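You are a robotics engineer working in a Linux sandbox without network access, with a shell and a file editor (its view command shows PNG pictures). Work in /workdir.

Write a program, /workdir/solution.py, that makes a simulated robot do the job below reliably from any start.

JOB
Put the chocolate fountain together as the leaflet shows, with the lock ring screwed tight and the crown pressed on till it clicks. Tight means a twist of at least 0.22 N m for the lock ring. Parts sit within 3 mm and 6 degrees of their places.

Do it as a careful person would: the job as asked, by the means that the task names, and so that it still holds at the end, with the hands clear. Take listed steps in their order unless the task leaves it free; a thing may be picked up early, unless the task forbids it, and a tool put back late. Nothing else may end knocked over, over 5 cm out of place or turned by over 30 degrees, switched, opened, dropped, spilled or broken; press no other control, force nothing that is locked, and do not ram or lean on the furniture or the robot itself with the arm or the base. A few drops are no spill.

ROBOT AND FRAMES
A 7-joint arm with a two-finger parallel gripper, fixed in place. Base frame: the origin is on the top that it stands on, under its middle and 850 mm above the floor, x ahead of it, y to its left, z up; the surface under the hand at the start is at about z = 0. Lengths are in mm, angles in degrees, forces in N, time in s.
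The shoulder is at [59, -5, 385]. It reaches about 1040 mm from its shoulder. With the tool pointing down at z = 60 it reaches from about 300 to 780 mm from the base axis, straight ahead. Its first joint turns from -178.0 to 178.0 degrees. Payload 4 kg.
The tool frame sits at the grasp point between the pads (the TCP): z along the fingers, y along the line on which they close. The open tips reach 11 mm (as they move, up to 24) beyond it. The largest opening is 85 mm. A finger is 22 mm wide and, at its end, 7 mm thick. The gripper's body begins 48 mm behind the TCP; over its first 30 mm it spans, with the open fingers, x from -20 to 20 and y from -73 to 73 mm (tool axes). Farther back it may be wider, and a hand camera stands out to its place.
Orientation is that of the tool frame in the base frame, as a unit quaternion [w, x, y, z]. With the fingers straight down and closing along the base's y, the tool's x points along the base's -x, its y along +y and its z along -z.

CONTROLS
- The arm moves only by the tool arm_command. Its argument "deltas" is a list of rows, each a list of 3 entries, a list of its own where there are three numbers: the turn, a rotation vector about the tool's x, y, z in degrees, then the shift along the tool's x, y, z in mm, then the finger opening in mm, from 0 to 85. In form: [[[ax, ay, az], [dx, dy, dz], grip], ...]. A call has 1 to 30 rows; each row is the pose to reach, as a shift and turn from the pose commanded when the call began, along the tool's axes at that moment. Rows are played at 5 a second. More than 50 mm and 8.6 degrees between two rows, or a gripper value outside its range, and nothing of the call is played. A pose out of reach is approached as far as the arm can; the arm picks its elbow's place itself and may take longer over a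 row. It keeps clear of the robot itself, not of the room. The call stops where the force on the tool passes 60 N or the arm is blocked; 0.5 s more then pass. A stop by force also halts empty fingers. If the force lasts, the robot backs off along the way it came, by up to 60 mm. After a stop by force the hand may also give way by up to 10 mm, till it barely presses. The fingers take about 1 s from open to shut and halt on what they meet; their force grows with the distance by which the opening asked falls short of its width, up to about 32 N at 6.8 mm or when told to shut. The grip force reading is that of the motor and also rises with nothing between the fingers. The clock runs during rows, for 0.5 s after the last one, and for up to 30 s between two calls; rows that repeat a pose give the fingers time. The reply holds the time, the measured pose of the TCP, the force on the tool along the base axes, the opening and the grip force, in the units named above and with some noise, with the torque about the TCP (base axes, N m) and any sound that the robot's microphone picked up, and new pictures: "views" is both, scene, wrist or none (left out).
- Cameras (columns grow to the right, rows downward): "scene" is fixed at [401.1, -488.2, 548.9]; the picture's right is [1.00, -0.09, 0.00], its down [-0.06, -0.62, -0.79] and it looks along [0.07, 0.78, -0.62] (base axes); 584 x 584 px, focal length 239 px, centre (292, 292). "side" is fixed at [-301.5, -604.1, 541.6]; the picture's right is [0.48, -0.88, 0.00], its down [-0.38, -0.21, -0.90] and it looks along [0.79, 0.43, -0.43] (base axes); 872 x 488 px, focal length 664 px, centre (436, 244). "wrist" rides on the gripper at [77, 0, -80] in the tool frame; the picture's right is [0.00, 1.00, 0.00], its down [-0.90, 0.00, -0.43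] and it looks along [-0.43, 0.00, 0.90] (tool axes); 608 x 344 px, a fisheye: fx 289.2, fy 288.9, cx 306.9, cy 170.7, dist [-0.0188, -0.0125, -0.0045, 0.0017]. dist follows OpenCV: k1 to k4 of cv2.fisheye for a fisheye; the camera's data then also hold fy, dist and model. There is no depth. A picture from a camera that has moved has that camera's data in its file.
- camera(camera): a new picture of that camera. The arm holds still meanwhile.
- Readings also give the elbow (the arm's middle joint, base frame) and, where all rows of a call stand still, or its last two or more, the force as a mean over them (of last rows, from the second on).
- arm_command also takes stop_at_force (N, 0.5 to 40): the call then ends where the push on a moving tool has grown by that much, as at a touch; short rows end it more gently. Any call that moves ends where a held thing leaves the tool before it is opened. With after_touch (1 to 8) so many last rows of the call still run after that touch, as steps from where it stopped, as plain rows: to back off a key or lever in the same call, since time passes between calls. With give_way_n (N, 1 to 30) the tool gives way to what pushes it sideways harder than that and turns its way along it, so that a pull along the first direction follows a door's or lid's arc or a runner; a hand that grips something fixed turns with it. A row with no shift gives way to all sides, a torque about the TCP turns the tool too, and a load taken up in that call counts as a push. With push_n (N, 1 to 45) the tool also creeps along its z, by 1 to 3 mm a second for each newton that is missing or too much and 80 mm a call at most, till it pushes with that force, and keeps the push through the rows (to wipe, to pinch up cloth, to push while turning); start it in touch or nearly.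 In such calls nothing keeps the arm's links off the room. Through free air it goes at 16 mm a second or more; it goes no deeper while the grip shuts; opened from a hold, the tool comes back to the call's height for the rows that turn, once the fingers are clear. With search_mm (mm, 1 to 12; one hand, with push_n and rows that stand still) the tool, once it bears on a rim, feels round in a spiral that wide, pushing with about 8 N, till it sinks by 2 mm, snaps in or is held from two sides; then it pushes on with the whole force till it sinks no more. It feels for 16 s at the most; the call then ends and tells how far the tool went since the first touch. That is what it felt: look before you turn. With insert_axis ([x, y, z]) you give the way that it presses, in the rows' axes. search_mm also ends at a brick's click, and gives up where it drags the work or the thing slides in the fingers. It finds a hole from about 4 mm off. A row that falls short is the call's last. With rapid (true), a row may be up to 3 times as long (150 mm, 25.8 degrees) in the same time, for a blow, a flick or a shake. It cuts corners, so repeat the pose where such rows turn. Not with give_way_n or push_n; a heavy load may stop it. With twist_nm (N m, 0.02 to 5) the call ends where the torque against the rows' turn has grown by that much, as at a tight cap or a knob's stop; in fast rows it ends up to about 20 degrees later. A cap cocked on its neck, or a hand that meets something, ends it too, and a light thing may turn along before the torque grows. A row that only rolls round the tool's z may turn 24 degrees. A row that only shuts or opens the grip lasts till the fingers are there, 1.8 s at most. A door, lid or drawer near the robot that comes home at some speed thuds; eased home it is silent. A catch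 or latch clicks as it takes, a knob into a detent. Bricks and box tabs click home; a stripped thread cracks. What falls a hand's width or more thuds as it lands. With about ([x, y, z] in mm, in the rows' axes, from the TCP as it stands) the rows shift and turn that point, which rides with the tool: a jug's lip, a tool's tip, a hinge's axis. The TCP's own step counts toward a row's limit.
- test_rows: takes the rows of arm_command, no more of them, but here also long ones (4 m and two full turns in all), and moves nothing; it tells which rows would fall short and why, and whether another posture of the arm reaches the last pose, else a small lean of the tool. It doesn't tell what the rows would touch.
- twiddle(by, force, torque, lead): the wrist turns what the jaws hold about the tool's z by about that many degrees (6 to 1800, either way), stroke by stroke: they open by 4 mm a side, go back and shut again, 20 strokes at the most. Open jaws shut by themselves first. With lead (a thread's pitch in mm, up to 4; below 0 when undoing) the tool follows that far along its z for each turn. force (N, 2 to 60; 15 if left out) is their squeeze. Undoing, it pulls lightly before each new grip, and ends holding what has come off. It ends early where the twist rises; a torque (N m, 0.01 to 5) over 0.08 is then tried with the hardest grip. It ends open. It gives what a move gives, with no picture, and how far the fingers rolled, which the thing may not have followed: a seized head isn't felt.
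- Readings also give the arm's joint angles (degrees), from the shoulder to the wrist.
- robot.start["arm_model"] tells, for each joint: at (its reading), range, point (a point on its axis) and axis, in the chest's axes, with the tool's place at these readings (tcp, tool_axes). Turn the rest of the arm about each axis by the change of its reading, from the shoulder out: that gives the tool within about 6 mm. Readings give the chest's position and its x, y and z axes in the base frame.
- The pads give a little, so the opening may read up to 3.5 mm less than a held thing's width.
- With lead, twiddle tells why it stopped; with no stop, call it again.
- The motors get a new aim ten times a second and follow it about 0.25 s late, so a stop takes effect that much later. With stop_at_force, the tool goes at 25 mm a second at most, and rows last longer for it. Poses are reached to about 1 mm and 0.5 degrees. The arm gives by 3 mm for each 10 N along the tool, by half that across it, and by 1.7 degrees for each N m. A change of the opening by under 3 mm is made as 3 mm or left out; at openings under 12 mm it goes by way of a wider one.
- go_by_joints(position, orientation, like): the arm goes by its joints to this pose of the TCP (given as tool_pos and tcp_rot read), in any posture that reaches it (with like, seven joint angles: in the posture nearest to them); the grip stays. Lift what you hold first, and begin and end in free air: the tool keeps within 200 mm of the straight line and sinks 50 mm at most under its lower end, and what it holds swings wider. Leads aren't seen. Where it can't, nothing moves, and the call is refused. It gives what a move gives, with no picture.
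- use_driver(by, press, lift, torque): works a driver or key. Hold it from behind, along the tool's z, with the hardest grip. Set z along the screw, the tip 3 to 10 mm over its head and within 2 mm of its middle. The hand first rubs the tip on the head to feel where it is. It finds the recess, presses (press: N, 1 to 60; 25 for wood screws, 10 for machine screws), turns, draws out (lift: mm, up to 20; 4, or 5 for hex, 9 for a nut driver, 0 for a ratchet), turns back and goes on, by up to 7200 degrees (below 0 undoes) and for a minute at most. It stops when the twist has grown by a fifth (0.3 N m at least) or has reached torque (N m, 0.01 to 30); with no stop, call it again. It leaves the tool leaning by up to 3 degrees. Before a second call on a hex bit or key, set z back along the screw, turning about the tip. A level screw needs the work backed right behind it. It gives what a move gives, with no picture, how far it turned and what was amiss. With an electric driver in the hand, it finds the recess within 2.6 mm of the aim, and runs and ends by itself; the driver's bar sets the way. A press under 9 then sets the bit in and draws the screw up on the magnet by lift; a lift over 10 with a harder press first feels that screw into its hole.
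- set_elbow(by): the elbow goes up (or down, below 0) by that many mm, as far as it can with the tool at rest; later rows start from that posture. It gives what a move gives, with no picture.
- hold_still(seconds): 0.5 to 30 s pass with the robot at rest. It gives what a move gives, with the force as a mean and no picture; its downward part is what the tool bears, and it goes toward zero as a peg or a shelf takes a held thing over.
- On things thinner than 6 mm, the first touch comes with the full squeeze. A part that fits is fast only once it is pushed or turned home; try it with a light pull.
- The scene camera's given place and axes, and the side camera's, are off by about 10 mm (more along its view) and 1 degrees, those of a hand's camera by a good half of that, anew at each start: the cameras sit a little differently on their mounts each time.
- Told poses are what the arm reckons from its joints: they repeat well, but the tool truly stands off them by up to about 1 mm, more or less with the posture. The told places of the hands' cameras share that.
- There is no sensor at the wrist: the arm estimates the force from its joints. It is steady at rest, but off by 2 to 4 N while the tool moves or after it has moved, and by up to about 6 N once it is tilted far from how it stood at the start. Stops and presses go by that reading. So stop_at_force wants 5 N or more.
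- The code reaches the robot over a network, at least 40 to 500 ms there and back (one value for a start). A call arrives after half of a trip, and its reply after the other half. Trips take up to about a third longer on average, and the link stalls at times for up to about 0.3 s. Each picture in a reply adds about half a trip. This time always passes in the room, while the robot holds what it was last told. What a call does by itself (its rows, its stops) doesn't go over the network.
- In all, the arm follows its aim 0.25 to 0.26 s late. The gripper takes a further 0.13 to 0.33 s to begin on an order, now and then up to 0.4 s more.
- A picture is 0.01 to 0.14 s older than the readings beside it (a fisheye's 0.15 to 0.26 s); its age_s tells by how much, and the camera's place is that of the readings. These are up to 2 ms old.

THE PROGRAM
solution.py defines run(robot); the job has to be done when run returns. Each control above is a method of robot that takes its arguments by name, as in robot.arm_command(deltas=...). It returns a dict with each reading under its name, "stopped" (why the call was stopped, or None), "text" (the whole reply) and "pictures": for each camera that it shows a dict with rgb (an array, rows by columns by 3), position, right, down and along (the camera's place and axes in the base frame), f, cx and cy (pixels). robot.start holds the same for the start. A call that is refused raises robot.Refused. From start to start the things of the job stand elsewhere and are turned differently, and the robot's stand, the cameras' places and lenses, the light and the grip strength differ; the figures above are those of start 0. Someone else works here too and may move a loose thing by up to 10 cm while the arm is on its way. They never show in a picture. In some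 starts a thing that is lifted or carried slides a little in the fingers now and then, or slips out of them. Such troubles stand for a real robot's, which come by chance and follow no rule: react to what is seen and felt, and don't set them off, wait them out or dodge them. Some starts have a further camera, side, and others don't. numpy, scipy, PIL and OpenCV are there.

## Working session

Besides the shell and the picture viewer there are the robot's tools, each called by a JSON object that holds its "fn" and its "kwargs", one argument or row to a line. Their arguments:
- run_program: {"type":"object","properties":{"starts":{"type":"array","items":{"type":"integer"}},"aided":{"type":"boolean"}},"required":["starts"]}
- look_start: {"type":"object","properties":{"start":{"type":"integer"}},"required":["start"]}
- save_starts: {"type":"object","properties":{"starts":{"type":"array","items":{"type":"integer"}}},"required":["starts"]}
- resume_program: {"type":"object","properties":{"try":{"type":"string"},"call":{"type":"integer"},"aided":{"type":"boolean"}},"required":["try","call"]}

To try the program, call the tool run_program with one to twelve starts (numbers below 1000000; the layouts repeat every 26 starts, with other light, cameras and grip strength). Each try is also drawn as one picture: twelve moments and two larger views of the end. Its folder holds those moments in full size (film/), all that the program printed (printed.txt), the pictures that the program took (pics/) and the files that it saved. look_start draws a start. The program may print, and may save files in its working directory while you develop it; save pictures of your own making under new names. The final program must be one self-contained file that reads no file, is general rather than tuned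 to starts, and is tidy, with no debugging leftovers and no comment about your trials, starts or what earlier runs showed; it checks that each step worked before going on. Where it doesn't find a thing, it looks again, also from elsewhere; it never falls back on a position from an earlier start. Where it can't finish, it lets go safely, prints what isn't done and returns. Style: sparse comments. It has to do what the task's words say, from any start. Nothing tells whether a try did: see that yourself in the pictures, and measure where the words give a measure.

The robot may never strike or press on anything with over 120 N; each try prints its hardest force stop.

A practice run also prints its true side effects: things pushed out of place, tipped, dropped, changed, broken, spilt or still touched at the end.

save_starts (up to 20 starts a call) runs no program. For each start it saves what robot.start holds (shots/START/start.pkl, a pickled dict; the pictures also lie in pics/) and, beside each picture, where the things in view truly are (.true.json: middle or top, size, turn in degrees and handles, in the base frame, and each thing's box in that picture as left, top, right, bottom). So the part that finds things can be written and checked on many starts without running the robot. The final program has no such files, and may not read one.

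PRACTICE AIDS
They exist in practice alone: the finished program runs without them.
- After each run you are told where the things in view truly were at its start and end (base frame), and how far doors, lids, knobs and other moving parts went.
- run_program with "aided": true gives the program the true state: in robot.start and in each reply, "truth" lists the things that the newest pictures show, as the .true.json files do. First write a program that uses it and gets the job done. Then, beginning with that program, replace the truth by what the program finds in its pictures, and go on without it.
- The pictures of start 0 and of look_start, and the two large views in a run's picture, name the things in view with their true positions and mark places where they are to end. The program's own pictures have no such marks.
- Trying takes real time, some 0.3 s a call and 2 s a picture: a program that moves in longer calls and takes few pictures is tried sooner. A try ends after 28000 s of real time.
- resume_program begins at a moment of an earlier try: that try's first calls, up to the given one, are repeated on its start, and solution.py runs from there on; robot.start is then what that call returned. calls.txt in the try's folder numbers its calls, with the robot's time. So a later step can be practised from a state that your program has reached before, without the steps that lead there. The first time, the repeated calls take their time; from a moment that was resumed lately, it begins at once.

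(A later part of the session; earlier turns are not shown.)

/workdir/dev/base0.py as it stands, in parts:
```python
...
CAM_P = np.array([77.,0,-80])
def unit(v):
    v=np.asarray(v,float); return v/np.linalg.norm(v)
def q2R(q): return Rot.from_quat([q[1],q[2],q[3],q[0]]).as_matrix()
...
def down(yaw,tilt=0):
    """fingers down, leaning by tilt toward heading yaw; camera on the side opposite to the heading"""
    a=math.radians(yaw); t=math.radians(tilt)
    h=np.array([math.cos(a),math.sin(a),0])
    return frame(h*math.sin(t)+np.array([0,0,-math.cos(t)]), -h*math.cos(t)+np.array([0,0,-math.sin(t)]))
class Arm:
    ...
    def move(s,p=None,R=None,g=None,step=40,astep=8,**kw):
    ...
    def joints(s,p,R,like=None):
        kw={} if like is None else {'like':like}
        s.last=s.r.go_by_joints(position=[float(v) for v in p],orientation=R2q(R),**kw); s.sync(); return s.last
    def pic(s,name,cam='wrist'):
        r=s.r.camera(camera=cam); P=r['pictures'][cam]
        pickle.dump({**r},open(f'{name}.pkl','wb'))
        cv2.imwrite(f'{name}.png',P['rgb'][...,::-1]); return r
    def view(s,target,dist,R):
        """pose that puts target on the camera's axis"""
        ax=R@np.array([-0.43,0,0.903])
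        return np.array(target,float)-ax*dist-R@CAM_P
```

{"fn": "run_program", "kwargs": {
  "starts": [0],
  "aided": true
}}

```text
start 0: the program crashed; ended at 7 s after 5 calls; force stops 0; side effects: none; picture: runs/003_start0/film.png
truly, at the start (base frame, mm): fountain base middle [436.0, -216.0, 48.0], turned -3.0 degrees; fountain basin middle [244.0, -194.0, 18.0], turned 3.0 degrees; fountain auger middle [100.0, -263.0, 78.0], turned 0.0 degrees; fountain column middle [100.0, -173.0, 80.0], turned 0.0 degrees; large fountain tier middle [623.0, -203.0, 18.0], turned 5.0 degrees; medium fountain tier middle [796.0, -299.0, 16.0], turned 49.0 degrees; small fountain tier middle [712.0, 51.0, 14.0], turned 169.0 degrees; lock ring middle [533.0, -74.0, 8.0], turned -160.0 degrees; fountain crown middle [767.0, -184.0, 12.0], turned -83.0 degrees; fountain leaflet middle [392.0, 107.0, 133.0], turned 0.0 degrees
truly, at the end (base frame, mm): fountain base middle [436.0, -216.0, 48.0], turned -3.0 degrees; fountain basin middle [244.0, -194.0, 18.0], turned 3.0 degrees; fountain auger middle [100.0, -263.0, 78.0], turned 0.0 degrees; fountain column middle [100.0, -173.0, 80.0], turned 0.0 degrees; large fountain tier middle [623.0, -203.0, 18.0], turned 5.0 degrees; medium fountain tier middle [796.0, -299.0, 16.0], turned 49.0 degrees; small fountain tier middle [712.0, 51.0, 14.0], turned 169.0 degrees; lock ring middle [533.0, -74.0, 8.0], turned -160.0 degrees; fountain crown middle [767.0, -184.0, 12.0], turned -83.0 degrees; fountain leaflet middle [392.0, 107.0, 133.0], turned 0.0 degrees
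dict_keys(['stopped', 'text', 'time', 'tool_pos', 'tcp_rot', 'contact_force', 'torque', 'finger_gap', 'grip_force', 'joint angles', 'elbow', 'chest position', 'chest axes', 'truth', 'pictures', 'arm_model'])
time: 4.0
tool_pos: [448.8, -99.8, 379.3]
tcp_rot: [0.002, -0.408, 0.913, -0.001]
contact_force: [0.4, 0.1, 1.0]
torque: [0.18, -0.15, 0.07]
finger_gap: 85.2
grip_force: 0.1
joint angles: [-53.0, 69.4, -121.4, 93.8, 64.6, 117.5, 175.3]
elbow: [284.0, -322.0, 537.8]
out of reach, approached as far as the arm can: row 7 (row 7: joint 6, 7 at its end (1 is at the shoulder); short by 2.0 mm and 4.0 degrees)
joints allow a turn about the tool's z of: [360.0, 0.0]
chest position: [0.0, 0.0, 384.8]
chest axes: [[1.0, 0.0, 0.0], [0.0, 1.0, 0.0], [0.0, 0.0, 1.0]]
[290.          31.54740751 276.12746971]
Traceback (most recent call last):
  File "solution.py", line 66, in run
    print(r['tool_pos'],r['joint angles'])
          ~^^^^^^^^^^^^
KeyError: 'tool_pos'
```

```bash
cd /workdir/dev && python3 - <<'EOF'
s=open('base0.py').read()
s=s.replace("pickle.dump({**r},open(f'{name}.pkl','wb'))","r={**s.last,**r}; pickle.dump(r,open(f'{name}.pkl','wb'))")
open('base0.py','w').write(s)
EOF
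cat > ex1.py <<'EOF'
def run(robot):
    a=Arm(robot)
    a.move([450,-100,400],down(0))
    a.joints([450,-100,400],down(90),like=[-12,25,0,90,0,65,90])
    print(a.last['text'])
    R=down(90,30)
    k=0
    for z,y in((195,108),(120,67),(45,28)):
        for x in (290,392,494):
            p=a.view([x,y,z],215,R)
            if p[2]<140:
                R=down(90,10); p=a.view([x,y,z],240,R)
            r=a.move(p,R); a.last=robot.hold_still(seconds=0.5); r=a.pic(f'leaf{k}'); k+=1
            print(p, r['tool_pos'],r['joint angles'])
    print(r['text'])
    a.move([450,-100,380],down(90))
EOF
cat base0.py ex1.py > ../solution.py; ls /workdir/runs/*
```

```text
calls.txt
film
film.png
leaf0.pkl
leaf0.png
pics
printed.txt
solution.py
```

{"fn": "run_program", "kwargs": {
  "starts": [0],
  "aided": true
}}

```text
start 0: the program ran to its end; ended at 41 s after 30 calls; force stops 0; side effects: none; picture: runs/004_start0/film.png
truly, at the start (base frame, mm): fountain base middle [436.0, -216.0, 48.0], turned -3.0 degrees; fountain basin middle [244.0, -194.0, 18.0], turned 3.0 degrees; fountain auger middle [100.0, -263.0, 78.0], turned 0.0 degrees; fountain column middle [100.0, -173.0, 80.0], turned 0.0 degrees; large fountain tier middle [623.0, -203.0, 18.0], turned 5.0 degrees; medium fountain tier middle [796.0, -299.0, 16.0], turned 49.0 degrees; small fountain tier middle [712.0, 51.0, 14.0], turned 169.0 degrees; lock ring middle [533.0, -74.0, 8.0], turned -160.0 degrees; fountain crown middle [767.0, -184.0, 12.0], turned -83.0 degrees; fountain leaflet middle [392.0, 107.0, 133.0], turned 0.0 degrees
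truly, at the end (base frame, mm): fountain base middle [436.0, -216.0, 48.0], turned -3.0 degrees; fountain basin middle [244.0, -194.0, 18.0], turned 3.0 degrees; fountain auger middle [100.0, -263.0, 78.0], turned 0.0 degrees; fountain column middle [100.0, -173.0, 80.0], turned 0.0 degrees; large fountain tier middle [623.0, -203.0, 18.0], turned 5.0 degrees; medium fountain tier middle [796.0, -299.0, 16.0], turned 49.0 degrees; small fountain tier middle [712.0, 51.0, 14.0], turned 169.0 degrees; lock ring middle [533.0, -74.0, 8.0], turned -160.0 degrees; fountain crown middle [767.0, -184.0, 12.0], turned -83.0 degrees; fountain leaflet middle [392.0, 107.0, 133.0], turned 0.0 degrees
time: 14.2
tool_pos: [450.3, -99.5, 399.8]
tcp_rot: [-0.001, 0.708, -0.706, -0.002]
contact_force: [-0.2, 0.3, -0.2]
torque: [0.16, -0.19, -0.09]
finger_gap: 85.2
grip_force: 0.1
joint angles: [38.4, 43.9, 101.4, 93.4, -43.1, 95.7, -27.6]
elbow: [300.0, 174.0, 683.8]
chest position: [0.0, 0.0, 384.8]
chest axes: [[1.0, 0.0, 0.0], [0.0, 1.0, 0.0], [0.0, 0.0, 1.0]]
[290.          37.54740751 286.12746971] [290.2, 37.0, 285.5] [39.1, 34.6, 96.0, 134.9, -45.2, 87.0, -5.0]
[392.          37.54740751 286.12746971] [391.8, 37.1, 285.6] [34.4, 42.9, 85.2, 119.7, -56.4, 94.3, -14.8]
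[494.          37.54740751 286.12746971] [494.2, 36.4, 285.9] [28.7, 50.2, 78.0, 101.6, -65.2, 99.9, -26.5]
[290.          -3.45259249 211.12746971] [290.5, -4.1, 210.9] [17.7, 47.1, 80.8, 137.4, -54.3, 83.3, 13.9]
[392.          -3.45259249 211.12746971] [391.8, -4.0, 211.4] [21.6, 52.2, 75.9, 121.7, -62.6, 90.6, -2.0]
[494.          -3.45259249 211.12746971] [494.2, -4.4, 211.0] [20.2, 57.4, 71.4, 103.5, -69.2, 95.6, -17.0]
[290.         -21.54314198 175.09333374] [290.2, -22.2, 174.9] [36.9, 51.6, 90.4, 143.8, -62.9, 69.8, 9.3]
[392.          -7.03635102 154.72801662] [392.0, -8.0, 154.1] [38.8, 59.6, 82.0, 128.1, -70.7, 75.7, -7.1]
[494.          -7.03635102 154.72801662] [494.3, -8.4, 154.5] [35.3, 63.9, 78.2, 109.0, -71.9, 80.6, -21.8]
taken
```

```bash
cd /workdir/runs/004_start0; python3 -c "
import cv2, numpy as np
ims=[cv2.rotate(cv2.imread(f'leaf{i}.png'),cv2.ROTATE_180) for i in range(9)]
cv2.imwrite('/tmp/a.png',np.vstack([np.hstack(ims[3*j:3*j+3]) for j in range(3)]))
"
```

```text
(no output)
```

View /tmp/a.png

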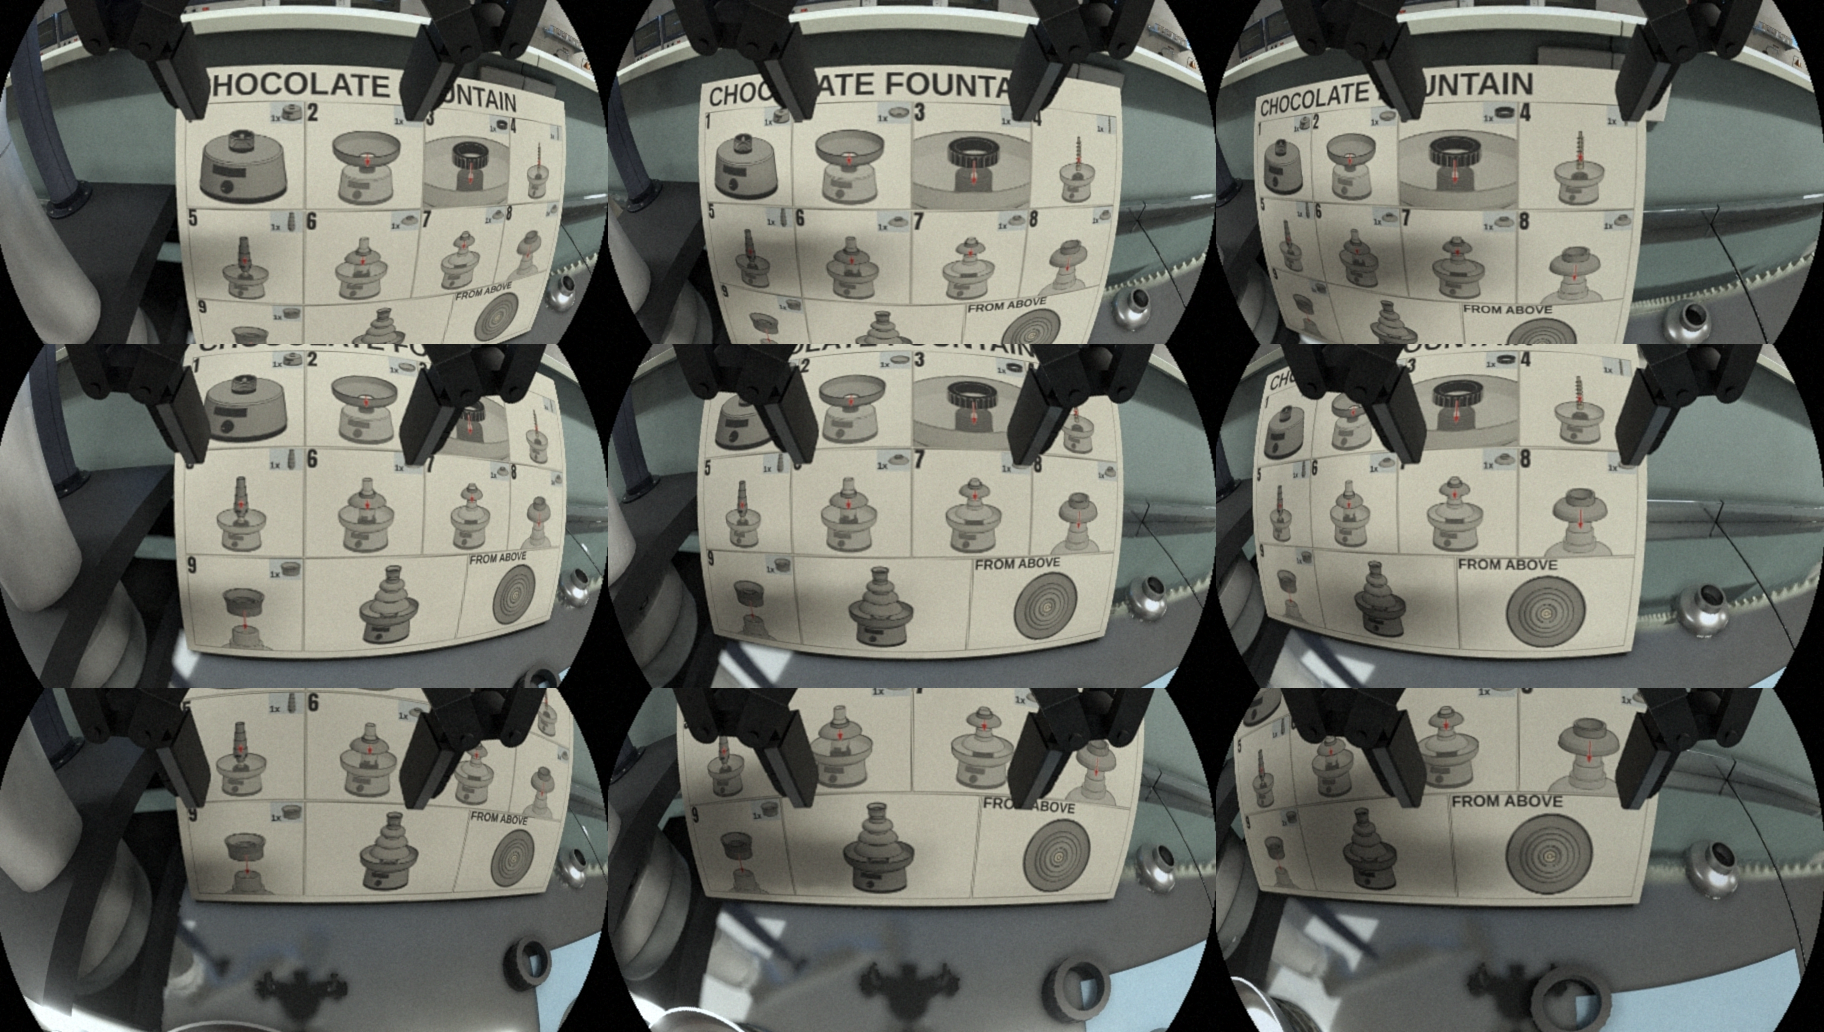

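```bash
cd /workdir/dev && cat >> base0.py <<'EOF'

class Kin:
    def __init__(s,start):
        m=start['arm_model']; C=np.array(start['chest axes'],float).T; c=np.array(start['chest position'],float)
        s.at=np.array(m['at'],float); s.rng=np.array(m['range'],float)
        s.pt=np.array(m['point'])@C.T+c; s.ax=np.array([unit(C@a) for a in m['axis']])
        s.tcp=C@np.array(m['tcp'])+c; s.R0=C@np.array(m['tool_axes']).T
    def fk(s,q):
        R=np.eye(3); t=np.zeros(3); pts=[]; axs=[]
        for i in range(7):
            p=R@s.pt[i]+t; a=R@s.ax[i]; pts.append(p); axs.append(a)
            Q=cv2.Rodrigues(a*math.radians(q[i]-s.at[i]))[0]
            R=Q@R; t=Q@(t-p)+p
        return R@s.tcp+t, R@s.R0, np.array(pts), np.array(axs)
    def ik(s,p,R,q0,pull=None,it=80):
        q=np.array(q0,float)
        for k in range(it):
            P,Rm,pts,axs=s.fk(q)
            e=np.r_[(p-P)/300, Rot.from_matrix(R@Rm.T).as_rotvec()]
            J=np.vstack([np.cross(axs,P-pts).T/300,axs.T])
            Ji=J.T@np.linalg.inv(J@J.T+1e-3*np.eye(6))
            dq=Ji@e
            if pull is not None and k<it-15: dq+=(np.eye(7)-Ji@J)@np.radians(pull-q)*0.2
            dq*=min(1,0.3/max(1e-9,np.abs(dq).max()))
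            q=np.clip(q+np.degrees(dq),s.rng[:,0]+3,s.rng[:,1]-3)
            if np.abs(dq).max()<1e-4: break
        return q, np.linalg.norm(e[:3])*300, np.degrees(np.linalg.norm(e[3:]))
    def natural(s,p,R):
        az=math.degrees(math.atan2(p[1],p[0]-60)); best=None
        for q7 in (-120,0,120):
            q0=np.array([az,30,0,90,0,60,q7])
            q,e,ea=s.ik(p,R,q0,pull=q0)
            c=e*10+ea*10+abs(q[2])*0.1+abs(q[6])*0.02
            if best is None or c<best[0]: best=(c,q,e,ea)
        return best[1:]
EOF
cat > /tmp/t.py <<'EOF'
exec(open('/workdir/dev/base0.py').read())
s=pickle.load(open('/workdir/shots/0/start.pkl','rb')); K=Kin(s)
for i in range(9):
    r=pickle.load(open(f'/workdir/runs/004_start0/leaf{i}.pkl','rb'))
    P,R,_,_=K.fk(r['joint angles']); print((P-r['tool_pos']).round(1), Rot.from_matrix(R@q2R(r['tcp_rot']).T).as_rotvec(degrees=True).round(2))
np.set_printoptions(suppress=True,precision=1,linewidth=150)
print(K.fk(np.zeros(7)))
for yaw in (0,90,180,270): print(yaw,K.natural(np.array([500,0,200.]),down(yaw)))
for p in ([950,213,140],[950,113,140],[950,123,140],[900,263,140],[100,-263,140],[50,-173,140],[50,-263,140],[100,-173,140],[796,-299,25],[808,-40,25],[604,83,380],[604,204,380],[437,-204,380]):
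    az=math.degrees(math.atan2(p[1],p[0]-60))
    print(p,[ (t,round(K.natural(np.array(p,float),down(az,t))[1])) for t in (-20,0,10,20,30,45,60,90)])
EOF
python3 /tmp/t.py
```

```text
[-0.1  0.5  0.4] [ 0.08  0.01 -0.01]
[0.1 0.1 0.6] [ 0.09 -0.12  0.03]
[0.4 0.5 0.2] [ 0.   -0.11  0.03]
[-0.1  0.3  0.1] [ 0.1   0.05 -0.05]
[ 0.1  0.2 -0. ] [ 0.02 -0.04  0.11]
[-0.3  0.8  0.1] [ 0.1  -0.01  0.05]
[-0.5 -0.1 -0.2] [-0.03  0.01  0.14]
[ 0.1 -0.3 -0. ] [-0.11 -0.    0.03]
[-0.2  0.7 -0.3] [-0.05  0.03  0.2 ]
(array([  60.1,    1.3, 1429.3]), array([[-1.,  0., -0.],
       [-0., -1.,  0.],
       [-0.,  0.,  1.]]), array([[  60. ,    0. ,  256.5],
       [  60. ,   -5.3,  384.8],
       [  60. ,  -11.7,  595.1],
       [  60.1,   -5.4,  805.5],
       [  60. ,    1.1, 1013.9],
       [  60. ,    1.2, 1119.8],
       [  60. ,    1.4, 1287.3]]), array([[ 0.,  0.,  1.],
       [-0.,  1.,  0.],
       [-0., -0., -1.],
       [-0.,  1., -0.],
       [-0., -0., -1.],
       [-0.,  1., -0.],
       [ 0., -0., -1.]]))
0 (array([  11.5,   32.9,   17.1,  105.1,  -13.4,   43.9, -167.4]), np.float64(0.04803766019279365), np.float64(0.018635250197161127))
90 (array([ -6.2,  33. ,  -8.8, 104.3,   7. ,  43.2, -96.3]), np.float64(0.035837807359401806), np.float64(0.011687426981100008))
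180 (array([ -0.3,  32.5,  -0.1, 104.6,   0.1,  42.9,   0.1]), np.float64(0.03132715196703046), np.float64(0.008040533735807227))
270 (array([  5.7,  32.5,   8.5, 104.8,  -6.7,  43.2,  96.4]), np.float64(0.036023480689882974), np.float64(0.011749423726510114))
[950, 213, 140] [(-20, 629), (0, 564), (10, 511), (20, 451), (30, 132), (45, 0), (60, 0), (90, 0)]
[950, 113, 140] [(-20, 628), (0, 534), (10, 478), (20, 412), (30, 20), (45, 0), (60, 0), (90, 0)]
[950, 123, 140] [(-20, 628), (0, 536), (10, 480), (20, 415), (30, 16), (45, 0), (60, 0), (90, 0)]
[900, 263, 140] [(-20, 605), (0, 505), (10, 445), (20, 317), (30, 0), (45, 0), (60, 0), (90, 0)]
[100, -263, 140] [(-20, 0), (0, 0), (10, 76), (20, 182), (30, 286), (45, 199), (60, 177), (90, 25)]
[50, -173, 140] [(-20, 0), (0, 134), (10, 242), (20, 297), (30, 363), (45, 253), (60, 86), (90, 0)]
[50, -263, 140] [(-20, 0), (0, 0), (10, 81), (20, 170), (30, 293), (45, 200), (60, 169), (90, 22)]
[100, -173, 140] [(-20, 0), (0, 126), (10, 235), (20, 301), (30, 368), (45, 247), (60, 112), (90, 0)]
[796, -299, 25] [(-20, 498), (0, 366), (10, 83), (20, 0), (30, 0), (45, 0), (60, 0), (90, 0)]
[808, -40, 25] [(-20, 417), (0, 153), (10, 0), (20, 0), (30, 0), (45, 0), (60, 0), (90, 0)]
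[604, 83, 380] [(-20, 27), (0, 0), (10, 0), (20, 0), (30, 0), (45, 0), (60, 0), (90, 21)]
[604, 204, 380] [(-20, 108), (0, 0), (10, 0), (20, 0), (30, 0), (45, 0), (60, 0), (90, 0)]
[437, -204, 380] [(-20, 0), (0, 0), (10, 0), (20, 0), (30, 0), (45, 0), (60, 79), (90, 136)]
```

```bash
cd /workdir/dev && python3 - <<'EOF'
s=open('base0.py').read()
i=s.index("    def ik(s,p,R,q0")
s=s[:i]+'''    def ik(s,p,R,q3=0.,flip=False):
        L1,L2,L3=420.8,314.3,309.5
        w=np.array(p,float)-R[:,2]*L3-np.array([60,0,384.8]); d=np.linalg.norm(w)
        c=(d*d-L1*L1-L2*L2)/(2*L1*L2)
        if abs(c)>1: return None
        q4=math.acos(c); t=math.radians(q3)
        v=np.array([L2*math.sin(q4)*math.cos(t),-L2*math.sin(q4)*math.sin(t),L1+L2*c])
        X=w[0]**2+w[1]**2-v[1]**2
        if X<0: return None
        X=math.sqrt(X); q2=math.atan2(X,w[2])-math.atan2(v[0],v[2]); q1=math.atan2(w[1],w[0])-math.atan2(v[1],X)
        A=(Rot.from_euler('ZYZ',[q1,q2,-t])*Rot.from_euler('Y',q4)).as_matrix()
        a,b,c=Rot.from_matrix(A.T@R@np.diag([-1,-1,1])).as_euler('ZYZ')
        if flip: a,b,c=a+math.pi,-b,c+math.pi
        q=np.degrees([q1,q2,t,q4,-a,b,-c]); return (q+180)%360-180
    def natural(s,p,R):
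        best=None
        for q3 in range(-60,61,10):
            q=s.ik(p,R,q3)
            if q is None: continue
            m=min((q-s.rng[:,0]).min(),(s.rng[:,1]-q).min())
            c=abs(q3)*0.1-min(m,25)
            if m>2 and (best is None or c<best[0]): best=(c,q)
        return None if best is None else best[1]
'''
open('base0.py','w').write(s)
EOF
cat > ex2.py <<'EOF'
def run(robot):
    a=Arm(robot); K=Kin(robot.start)
    T={t['name']:t for t in robot.start['truth']}
    def go(p,R):
        q=K.natural(p,R)
        if q is None: print('unreachable',p); return False
        a.move([a.p[0],a.p[1],max(a.p[2],260)])
        up=np.array([p[0],p[1],max(p[2],260)]); q=K.natural(up,R)
        if q is None: print('unreachable up',p); return False
        a.joints(up,R,like=q.tolist()); a.move(p,R); a.last=robot.hold_still(seconds=0.5); return True
    a.move([450,-100,400],down(0))
    V=[('fountain base',90,[(180,-25,130),(180,10,150),(90,25,170)]),
       ('fountain basin',10,[(140,-25,190),(90,10,220)]),
       ('lock ring',14,[(180,-25,130),(90,15,150)]),
       ('large fountain tier',25,[(180,-25,140),(90,25,170)]),
       ('fountain crown',15,[(180,-25,130),(75,25,160)]),
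       ('medium fountain tier',20,[(160,-25,140),(45,25,170)]),
       ('small fountain tier',20,[(180,-25,130),(75,25,160)]),
       ('fountain auger',140,[(120,-25,130),(90,20,180)]),
       ('fountain column',145,[(120,-25,130),(120,20,180)])]
    for n,z,vs in V:
        c=np.array(T[n]['centre']); c[2]=z
        for k,(yaw,tilt,d) in enumerate(vs):
            R=down(yaw,tilt); p=a.view(c,d,R)
            if go(p,R):
                r=a.pic(n.replace('fountain','').strip().replace(' ','')+str(k)); print(n,k,r['tool_pos'],r['joint angles'])
EOF
cat base0.py ex2.py > ../solution.py
cat > /tmp/t.py <<'EOF'
exec(open('/workdir/dev/base0.py').read())
s=pickle.load(open('/workdir/shots/0/start.pkl','rb')); K=Kin(s)
for yaw in (20,90,180,270):
    q=K.natural(np.array([500,-100,200.]),down(yaw,10)); P,R,_,_=K.fk(q); print(q.round(),P.round(),(R-down(yaw,10)).round(2).max())
EOF
python3 /tmp/t.py
```

```text
[ -17.   30.    0.  111.  -12.   31. -134.] [500. -98. 200.] -0.0
[-19.  35.   0. 100. -13.  49. -62.] [500. -99. 200.] -0.0
[-11.  39.   0.  92.   2.  59.  10.] [500. -99. 200.] 0.0
[ -6.  33.   0. 104.  15.  42.  85.] [500. -99. 200.] 0.0
```

{"fn": "run_program", "kwargs": {
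  "starts": [0],
  "aided": true
}}

```text
start 0: the program ran to its end; ended at 122 s after 71 calls; force stops 0; side effects: none; picture: runs/005_start0/film.png
truly, at the start (base frame, mm): fountain base middle [436.0, -216.0, 48.0], turned -3.0 degrees; fountain basin middle [244.0, -194.0, 18.0], turned 3.0 degrees; fountain auger middle [100.0, -263.0, 78.0], turned 0.0 degrees; fountain column middle [100.0, -173.0, 80.0], turned 0.0 degrees; large fountain tier middle [623.0, -203.0, 18.0], turned 5.0 degrees; medium fountain tier middle [796.0, -299.0, 16.0], turned 49.0 degrees; small fountain tier middle [712.0, 51.0, 14.0], turned 169.0 degrees; lock ring middle [533.0, -74.0, 8.0], turned -160.0 degrees; fountain crown middle [767.0, -184.0, 12.0], turned -83.0 degrees; fountain leaflet middle [392.0, 107.0, 133.0], turned 0.0 degrees
truly, at the end (base frame, mm): fountain base middle [436.0, -216.0, 48.0], turned -3.0 degrees; fountain basin middle [244.0, -194.0, 18.0], turned 3.0 degrees; fountain auger middle [100.0, -263.0, 78.0], turned 0.0 degrees; fountain column middle [100.0, -173.0, 80.0], turned 0.0 degrees; large fountain tier middle [623.0, -203.0, 18.0], turned 5.0 degrees; medium fountain tier middle [796.0, -299.0, 16.0], turned 49.0 degrees; small fountain tier middle [712.0, 51.0, 14.0], turned 169.0 degrees; lock ring middle [533.0, -74.0, 8.0], turned -160.0 degrees; fountain crown middle [767.0, -184.0, 12.0], turned -83.0 degrees; cake pillar middle [27.0, -213.0, 70.0], turned 0.0 degrees; cake pillar middle [-25.0, -213.0, 70.0], turned 0.0 degrees; yellow sugar rose middle [6.0, -273.0, 30.0], turned 0.0 degrees; star topper middle [-86.0, -212.0, 54.0], turned 0.0 degrees; yellow sugar rose middle [-55.0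, -273.0, 30.0], turned 0.0 degrees; cake pillar middle [-145.0, -213.0, 70.0], turned 0.0 degrees; pink sugar rose middle [-114.0, -273.0, 30.0], turned 0.0 degrees
fountain base 0 [401.3, -216.1, 115.1] [-77.7, 50.9, -45.0, 133.3, -50.4, -18.6, 101.6]
fountain base 1 [433.4, -215.4, 146.7] [-26.1, 42.1, 1.2, 99.2, 5.0, 47.8, 23.4]
fountain base 2 [436.5, -242.6, 158.3] [-44.8, 48.1, 0.3, 88.3, -19.9, 63.4, -32.8]
unreachable [ 217.61780656 -171.86271121   94.97690989]
fountain basin 1 [243.9, -231.7, 124.1] [-58.7, 35.4, -1.6, 126.8, -10.1, 26.7, -23.4]
lock ring 0 [498.6, -74.0, 39.6] [-29.8, 56.9, -21.5, 129.7, -18.4, -30.0, 39.4]
lock ring 1 [531.7, -77.1, 71.1] [-19.7, 52.8, -2.0, 96.0, -20.3, 37.8, -55.1]
large fountain tier 0 [588.3, -203.2, 60.9] [-38.2, 55.1, -16.6, 106.2, -23.6, -2.5, 54.7]
large fountain tier 1 [622.7, -230.2, 93.2] [-32.5, 70.1, 1.0, 49.4, -22.4, 76.1, -48.6]
fountain crown 0 [732.1, -184.8, 39.5] [-22.2, 64.5, -6.1, 77.7, -11.7, 14.7, 31.7]
unreachable [ 761.87054256 -203.14339578   76.90419585]
medium fountain tier 0 [762.6, -287.9, 54.5] [-23.0, 68.3, -0.2, 62.6, -2.6, 24.1, 4.8]
unreachable [ 776.53188798 -318.46811202   88.27089665]
small fountain tier 0 [677.0, 51.7, 45.4] [7.9, 57.5, 3.3, 97.3, 3.3, 0.5, -10.1]
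small fountain tier 1 [707.2, 31.5, 82.1] [-9.1, 64.6, -0.7, 65.6, -31.3, 51.3, -75.9]
unreachable [  82.53760444 -232.75424367  164.96960283]
fountain auger 1 [100.2, -291.7, 217.6] [-82.1, 28.8, 3.1, 112.5, -3.6, 58.8, -2.9]
unreachable [  82.53760444 -142.75424367  169.96960283]
fountain column 1 [115.5, -197.4, 222.1] [-68.3, 20.1, 1.8, 128.2, 3.6, 51.7, 7.4]
```

```bash
cd /workdir/runs/005_start0; cat > /workdir/dev/mont.py <<'EOF'
import cv2, numpy as np, sys
def mont(ims,cols,out='/tmp/a.png'):
    h=max(i.shape[0] for i in ims); w=max(i.shape[1] for i in ims)
    ims=[cv2.copyMakeBorder(i,0,h-i.shape[0],0,w-i.shape[1],0) for i in ims]
    while len(ims)%cols: ims.append(np.zeros_like(ims[0]))
    cv2.imwrite(out,np.vstack([np.hstack(ims[j:j+cols]) for j in range(0,len(ims),cols)]))
EOF
python3 -c "
import sys; sys.path.insert(0,'/workdir/dev')
from mont import *
N='base0 base1 base2 basin1 lockring0 lockring1 largetier0 largetier1 crown0 smalltier1 auger1 column1'.split()
ims=[cv2.resize(cv2.rotate(cv2.imread(f'{n}.png'),cv2.ROTATE_180)[20:330,140:460],None,fx=1.5,fy=1.5,interpolation=cv2.INTER_CUBIC) for n in N]
mont(ims,4)
"
```

```text
(no output)
```

View /tmp/a.png

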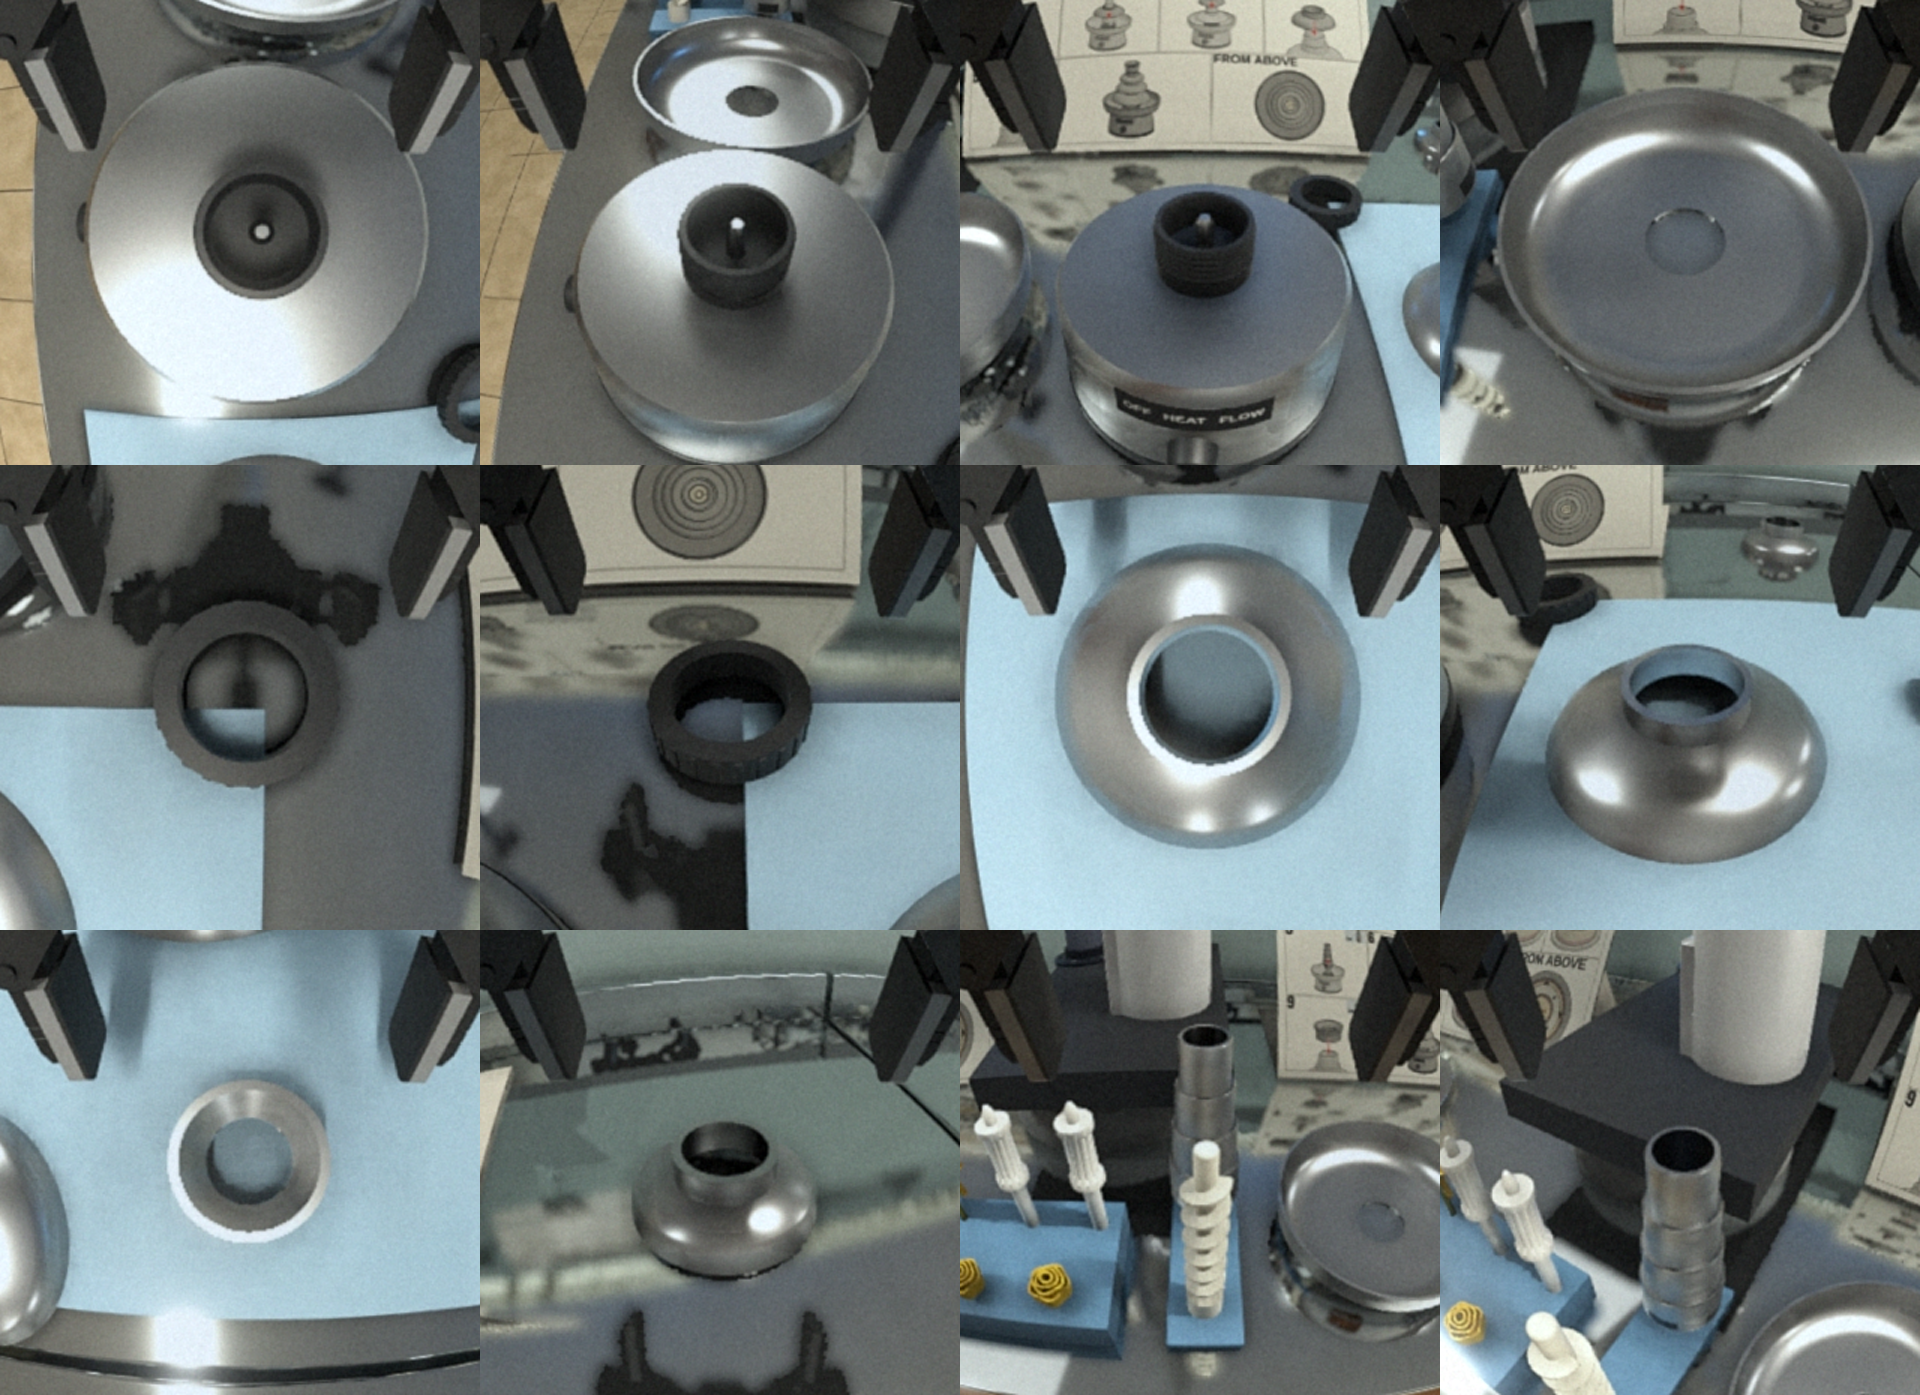

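```bash
cd /workdir/dev && cat > vis0.py <<'EOF'
import glob, os, sys
sys.path.insert(0,'/workdir/dev')
exec(open('/workdir/dev/base0.py').read())
from mont import mont
from scipy.optimize import least_squares
np.set_printoptions(suppress=True,precision=2,linewidth=170)
class View:
    def __init__(s,r,cam='wrist'):
        P=r['pictures'][cam]; s.P=P; s.rgb=P['rgb']; s.r=r
        s.c0=np.array(P['position'],float); M=np.array([P['right'],P['down'],P['along']]).T
        u,_,vt=np.linalg.svd(M); s.R0=u@vt
        s.f=np.array([P['f'],P.get('fy',P['f'])]); s.cc=np.array([P['cx'],P['cy']]); s.k=P.get('dist')
    def pose(s,cal):
        return s.c0+s.R0@cal[:3], s.R0@Rot.from_rotvec(np.radians(cal[3:6])).as_matrix()
    def proj(s,X,cal):
        c,R=s.pose(cal); Y=(np.asarray(X,float)-c)@R
        r=np.hypot(Y[...,0],Y[...,1])+1e-9
        if s.k is None: return Y[...,:2]/Y[...,2:]*s.f+s.cc
        t=np.arctan2(r,Y[...,2]); t2=t*t; k=s.k
        d=t*(1+t2*(k[0]+t2*(k[1]+t2*(k[2]+t2*k[3]))))
        fs=1+(cal[6] if len(cal)>6 else 0)/100
        return Y[...,:2]*(d/r)[...,None]*s.f*fs+s.cc
    def ray(s,uv,cal):
        c,R=s.pose(cal); fs=1+(cal[6] if len(cal)>6 else 0)/100
        m=(np.asarray(uv,float)-s.cc)/s.f/fs; d=np.hypot(m[...,0],m[...,1])+1e-9; t=d.copy(); k=s.k
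        for _ in range(8):
            t2=t*t; t=d/(1+t2*(k[0]+t2*(k[1]+t2*(k[2]+t2*k[3]))))
        return c,np.concatenate([m*(np.sin(t)/d)[...,None],np.cos(t)[...,None]],-1)@R.T
    def plane(s,cal,o,ex,ey,w,h,sc):
        u,v=np.meshgrid((np.arange(int(w*sc))-int(w*sc)//2)/sc,(np.arange(int(h*sc))-int(h*sc)//2)/sc)
        X=np.array(o,float)+u[...,None]*np.array(ex,float)+v[...,None]*np.array(ey,float)
        uv=s.proj(X,cal).astype(np.float32)
        return cv2.remap(np.ascontiguousarray(s.rgb[...,::-1]),uv[...,0],uv[...,1],cv2.INTER_CUBIC)
def load(f,cam='wrist'): return View(pickle.load(open(f,'rb')),cam)
EOF
cat > /tmp/t.py <<'EOF'
exec(open('/workdir/dev/vis0.py').read())
fs=sorted(glob.glob('/workdir/runs/004_start0/leaf*.pkl'))+sorted(glob.glob('/workdir/runs/005_start0/*.pkl'))
V=[load(f) for f in fs]
sift=cv2.SIFT_create(1500,contrastThreshold=0.02,enable_precise_upscale=True)
F=[sift.detectAndCompute(cv2.cvtColor(v.rgb,cv2.COLOR_RGB2GRAY),None) for v in V]
cal=np.zeros(7); M=[]
for i in range(len(V)):
  for j in range(i):
    if np.linalg.norm(V[i].c0-V[j].c0)<30: continue
    m=[a for a,b in cv2.BFMatcher().knnMatch(F[i][1],F[j][1],k=2) if a.distance<0.65*b.distance]
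    if len(m)<8: continue
    M.append((i,j,np.array([F[i][0][a.queryIdx].pt for a in m]),np.array([F[j][0][a.trainIdx].pt for a in m])))
def res(cal,M):
    out=[]
    for i,j,a,b in M:
        c1,d1=V[i].ray(a,cal); c2,d2=V[j].ray(b,cal); t=unit(c2-c1)
        n1=np.cross(t,d1); n2=np.cross(t,d2)
        out.append((n1*d2).sum(1)/np.sqrt((n1**2).sum(1)+(n2**2).sum(1))*289)
    return out
M=[(i,j,a[k],b[k]) for (i,j,a,b),r in zip(M,res(cal,M)) for k in [(np.abs(r)<10)&(np.linalg.norm(a-b,axis=1)>4)] if k.sum()>5]
print(len(M),sum(len(m[2]) for m in M))
for n in (6,7):
    o=least_squares(lambda c:np.concatenate(res(c,M)),cal[:n],loss='cauchy',f_scale=0.5)
    print(o.x,np.median(np.abs(o.fun)), np.sqrt(np.diag(np.linalg.inv(o.jac.T@o.jac)))*0.4)
v=V[0]; R=q2R(v.r['tcp_rot']); print(R.T@(v.c0-v.r['tool_pos']), R.T@v.R0)
EOF
python3 /tmp/t.py
```

```text
111 3413
[ 2.29  0.03 -3.64 -0.39  0.11 -0.3 ] 0.2529424075434104 [0.16 0.1  0.09 0.02 0.02 0.01]
[ 2.31 -0.03 -3.81 -0.4   0.11 -0.3   0.05] 0.2508603429720335 [0.17 0.11 0.18 0.02 0.02 0.01 0.05]
[ 76.59   0.1  -80.11] [[ 0.   -0.9  -0.43]
 [ 1.   -0.    0.  ]
 [-0.   -0.43  0.9 ]]
```

```bash
cd /workdir/dev && cat >> vis0.py <<'EOF'
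def rz_map(V,cal,c,rs,zs,n=90):
    """mean unsigned and signed edge response for circles (r,z) about the axis at c"""
    a=np.linspace(0,2*np.pi,n,endpoint=False); e=np.stack([np.cos(a),np.sin(a),0*a],-1)
    S=np.zeros((len(V),len(zs),len(rs)))
    for k,v in enumerate(V):
        g=np.log(cv2.GaussianBlur(v.rgb.astype(np.float32).mean(2),(0,0),0.8)+15)
        gx=cv2.Sobel(g,cv2.CV_32F,1,0)/8; gy=cv2.Sobel(g,cv2.CV_32F,0,1)/8
        for i,z in enumerate(zs):
            X=np.array([c[0],c[1],z])+rs[:,None,None]*e; uv=v.proj(X,cal).astype(np.float32)
            t=np.roll(uv,-1,1)-np.roll(uv,1,1); t/=np.linalg.norm(t,axis=-1,keepdims=True)
            a_=cv2.remap(gx,uv[...,0],uv[...,1],1); b_=cv2.remap(gy,uv[...,0],uv[...,1],1)
            gn=a_*t[...,1]-b_*t[...,0]; gt=a_*t[...,0]+b_*t[...,1]
            S[k,i]=((gn**2-gt**2)/(np.hypot(gn,gt)+0.01)).clip(-0.08,0.08).mean(1)
    return S
def peaks(S,rs,zs,n=8):
    from scipy.ndimage import maximum_filter
    m=(S==maximum_filter(S,size=(13,5))); I=np.argwhere(m); I=I[np.argsort(-S[m])][:n]
    return [(round(float(rs[j]),1),round(float(zs[i]),1),round(float(S[i,j])*1000)) for i,j in I]
EOF
cat > /tmp/t.py <<'EOF'
exec(open('/workdir/dev/vis0.py').read())
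from scipy.optimize import minimize
cal=np.array([ 2.29,0.03,-3.64,-0.39,0.11,-0.3])
D='/workdir/runs/005_start0/'
P={'base':((436,-216),'base0 base1 base2',78,(0,100)),'basin':((244,-194),'basin1 base1 auger1',95,(-2,42)),'ring':((533,-74),'lockring0 lockring1',33,(-2,20)),
'large':((623,-203),'largetier0 largetier1',66,(-2,40)),'small':((712,51),'smalltier0 smalltier1',42,(-2,32)),'crown':((767,-184),'crown0 mediumtier0 largetier0',28,(-2,28)),'medium':((796,-299),'mediumtier0 crown0 largetier0',54,(-2,36)),
'column':((100,-173),'column1 auger1',28,(0,160))}
ims=[]
for n,(c,fs,R,(z0,z1)) in P.items():
    V=[load(D+f+'.pkl') for f in fs.split()]
    rs=np.arange(1,R,0.25); zs=np.arange(z0,z1,0.5)
    S=rz_map(V,cal,c,rs,zs).mean(0); pk=peaks(S,rs,zs,3)
    f=lambda d:-sum(rz_map(V,cal,np.add(c,d),np.array([p[0]]),np.array([p[1]])).mean() for p in pk)
    d=minimize(f,[0.1,0.1],method='Nelder-Mead',options=dict(initial_simplex=[[0,0],[1,0],[0,1]],xatol=0.05,fatol=1)).x
    S=rz_map(V,cal,np.add(c,d),rs,zs).mean(0)
    print(n,d,peaks(S,rs,zs))
EOF
python3 /tmp/t.py
```

```text
base [-0.47  0.46] [(17.0, 97.5, 54), (19.8, 97.0, 45), (20.0, 74.5, 38), (17.2, 69.5, 32), (19.0, 80.5, 32), (66.2, 70.5, 30), (69.2, 64.5, 29), (68.8, 68.5, 29)]
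basin [ 0.16 -0.06] [(89.8, 35.5, 58), (20.2, 6.0, 45), (81.5, 14.5, 42), (85.8, 11.5, 40), (84.8, 12.5, 40), (83.8, 11.0, 40), (78.0, 18.5, 38), (88.0, 10.0, 37)]
ring [-0.55 -0.85] [(21.8, 3.0, 60), (20.8, 4.5, 60), (19.8, 17.0, 60), (16.2, 9.5, 47), (29.0, 16.0, 47), (18.5, 7.0, 45), (4.8, 9.0, 41), (18.2, 1.5, 40)]
large [-0.44 -0.23] [(19.8, 39.5, 58), (23.0, 21.0, 57), (26.0, 35.5, 54), (61.2, 3.5, 54), (59.8, 8.0, 52), (21.2, 31.0, 49), (22.0, 37.0, 47), (56.5, 16.5, 44)]
small [-0.27  0.14] [(16.0, 28.5, 76), (13.2, 31.0, 52), (18.0, 13.0, 50), (12.5, 31.0, 48), (20.5, 24.0, 48), (16.8, 14.0, 48), (24.0, 2.5, 42), (19.2, 31.5, 42)]
crown [-0.77 -0.42] [(20.8, 23.5, 24), (20.2, 27.5, 24), (24.0, 23.0, 22), (14.0, 7.5, 21), (25.0, -1.5, 18), (11.0, 0.0, 18), (1.2, 19.0, 12), (10.2, 9.0, 11)]
medium [-0.34 -0.03] [(19.0, 31.0, 51), (23.0, 30.5, 42), (24.2, 24.5, 39), (20.2, 15.5, 35), (50.0, 2.5, 34), (23.2, 3.0, 29), (28.5, -2.0, 28), (22.5, 9.0, 27)]
column [0. 0.] [(12.8, 153.0, 80), (12.2, 153.5, 80), (12.5, 153.5, 80), (12.8, 153.5, 80), (12.2, 152.0, 80), (12.5, 152.0, 80), (12.8, 152.0, 80), (12.2, 152.5, 80)]
```

```bash
cd /workdir/dev && cat > ex3.py <<'EOF'
def run(robot):
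    a=Arm(robot); K=Kin(robot.start)
    def go(p,R):
        up=np.array([p[0],p[1],max(p[2],300)]); q=K.natural(up,R)
        if q is None or K.natural(p,R) is None: print('unreachable',p); return False
        a.move([a.p[0],a.p[1],max(a.p[2],300)])
        a.joints(up,R,like=q.tolist()); a.move(p,R); a.last=robot.hold_still(seconds=0.5); return True
    a.move([450,-100,400],down(0))
    V=[('s_base',(436,-216,75),90,62,215),('s_basin',(244,-194,25),90,63,230),('s_large',(623,-203,20),65,58,215),
       ('s_med',(796,-299,20),20,50,180),('s_auger',(100,-263,85),130,64,190),('s_col',(100,-173,85),135,60,270),('s_auger2',(100,-263,25),100,50,165)]
    for n,c,yaw,tilt,d in V:
        R=down(yaw,tilt); p=a.view(c,d,R)
        if go(p,R):
            r=a.pic(n); print(n,r['tool_pos'],r['joint angles'])
EOF
cat base0.py ex3.py > ../solution.py
cat > /tmp/t.py <<'EOF'
exec(open('/workdir/dev/vis0.py').read())
s=pickle.load(open('/workdir/shots/0/start.pkl','rb')); K=Kin(s)
V=[('s_base',(436,-216,75),90,62,215),('s_basin',(244,-194,25),90,63,230),('s_large',(623,-203,20),65,58,215),
       ('s_med',(796,-299,20),20,50,180),('s_auger',(100,-263,85),130,64,190),('s_col',(100,-173,85),135,60,270),('s_auger2',(100,-263,25),100,50,165)]
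for n,c,yaw,tilt,d in V:
    R=down(yaw,tilt); p=Arm.view(None,c,d,R); print(n,p,p+R@CAM_P,K.natural(p,R))
EOF
python3 /tmp/t.py
```

```text
s_base [ 436.   -324.04  114.95] [ 436.   -430.82   84.52] None
s_basin [ 244.   -317.72   63.46] [ 244.   -423.95   31.17] [-77.01  82.47 -10.    57.3   -8.13 100.91 -17.  ]
s_large [ 578.63 -298.15   67.39] [ 532.71 -396.62   44.48] [-52.74  85.65   0.    40.47 -48.64  90.37 -45.63]
s_med [ 736.34 -320.71   72.75] [ 632.24 -358.6    65.19] [-41.54  72.62   0.    66.83 -78.21  43.47 -56.18]
s_auger [ 154.23 -327.63  120.92] [ 222.14 -408.56   86.78] [-63.21  74.32   0.    66.02  12.16 102.77   8.6 ]
s_col [ 214.14 -287.14  133.04] [ 290.35 -363.35  106.36] [-54.21  69.13   0.    72.65   8.04  97.82   5.74]
s_auger2 [ 108.5  -311.22   73.98] [ 127.74 -420.32   66.42] [-80.65  68.01   0.    80.99   0.51  80.99   0.34]
```

```bash
cd /workdir/dev && sed -i "s/('s_base',(436,-216,75),90,62,215)/('s_base',(436,-216,65),70,58,225)/" ex3.py && cat base0.py ex3.py > ../solution.py
```

```text
(no output)
```

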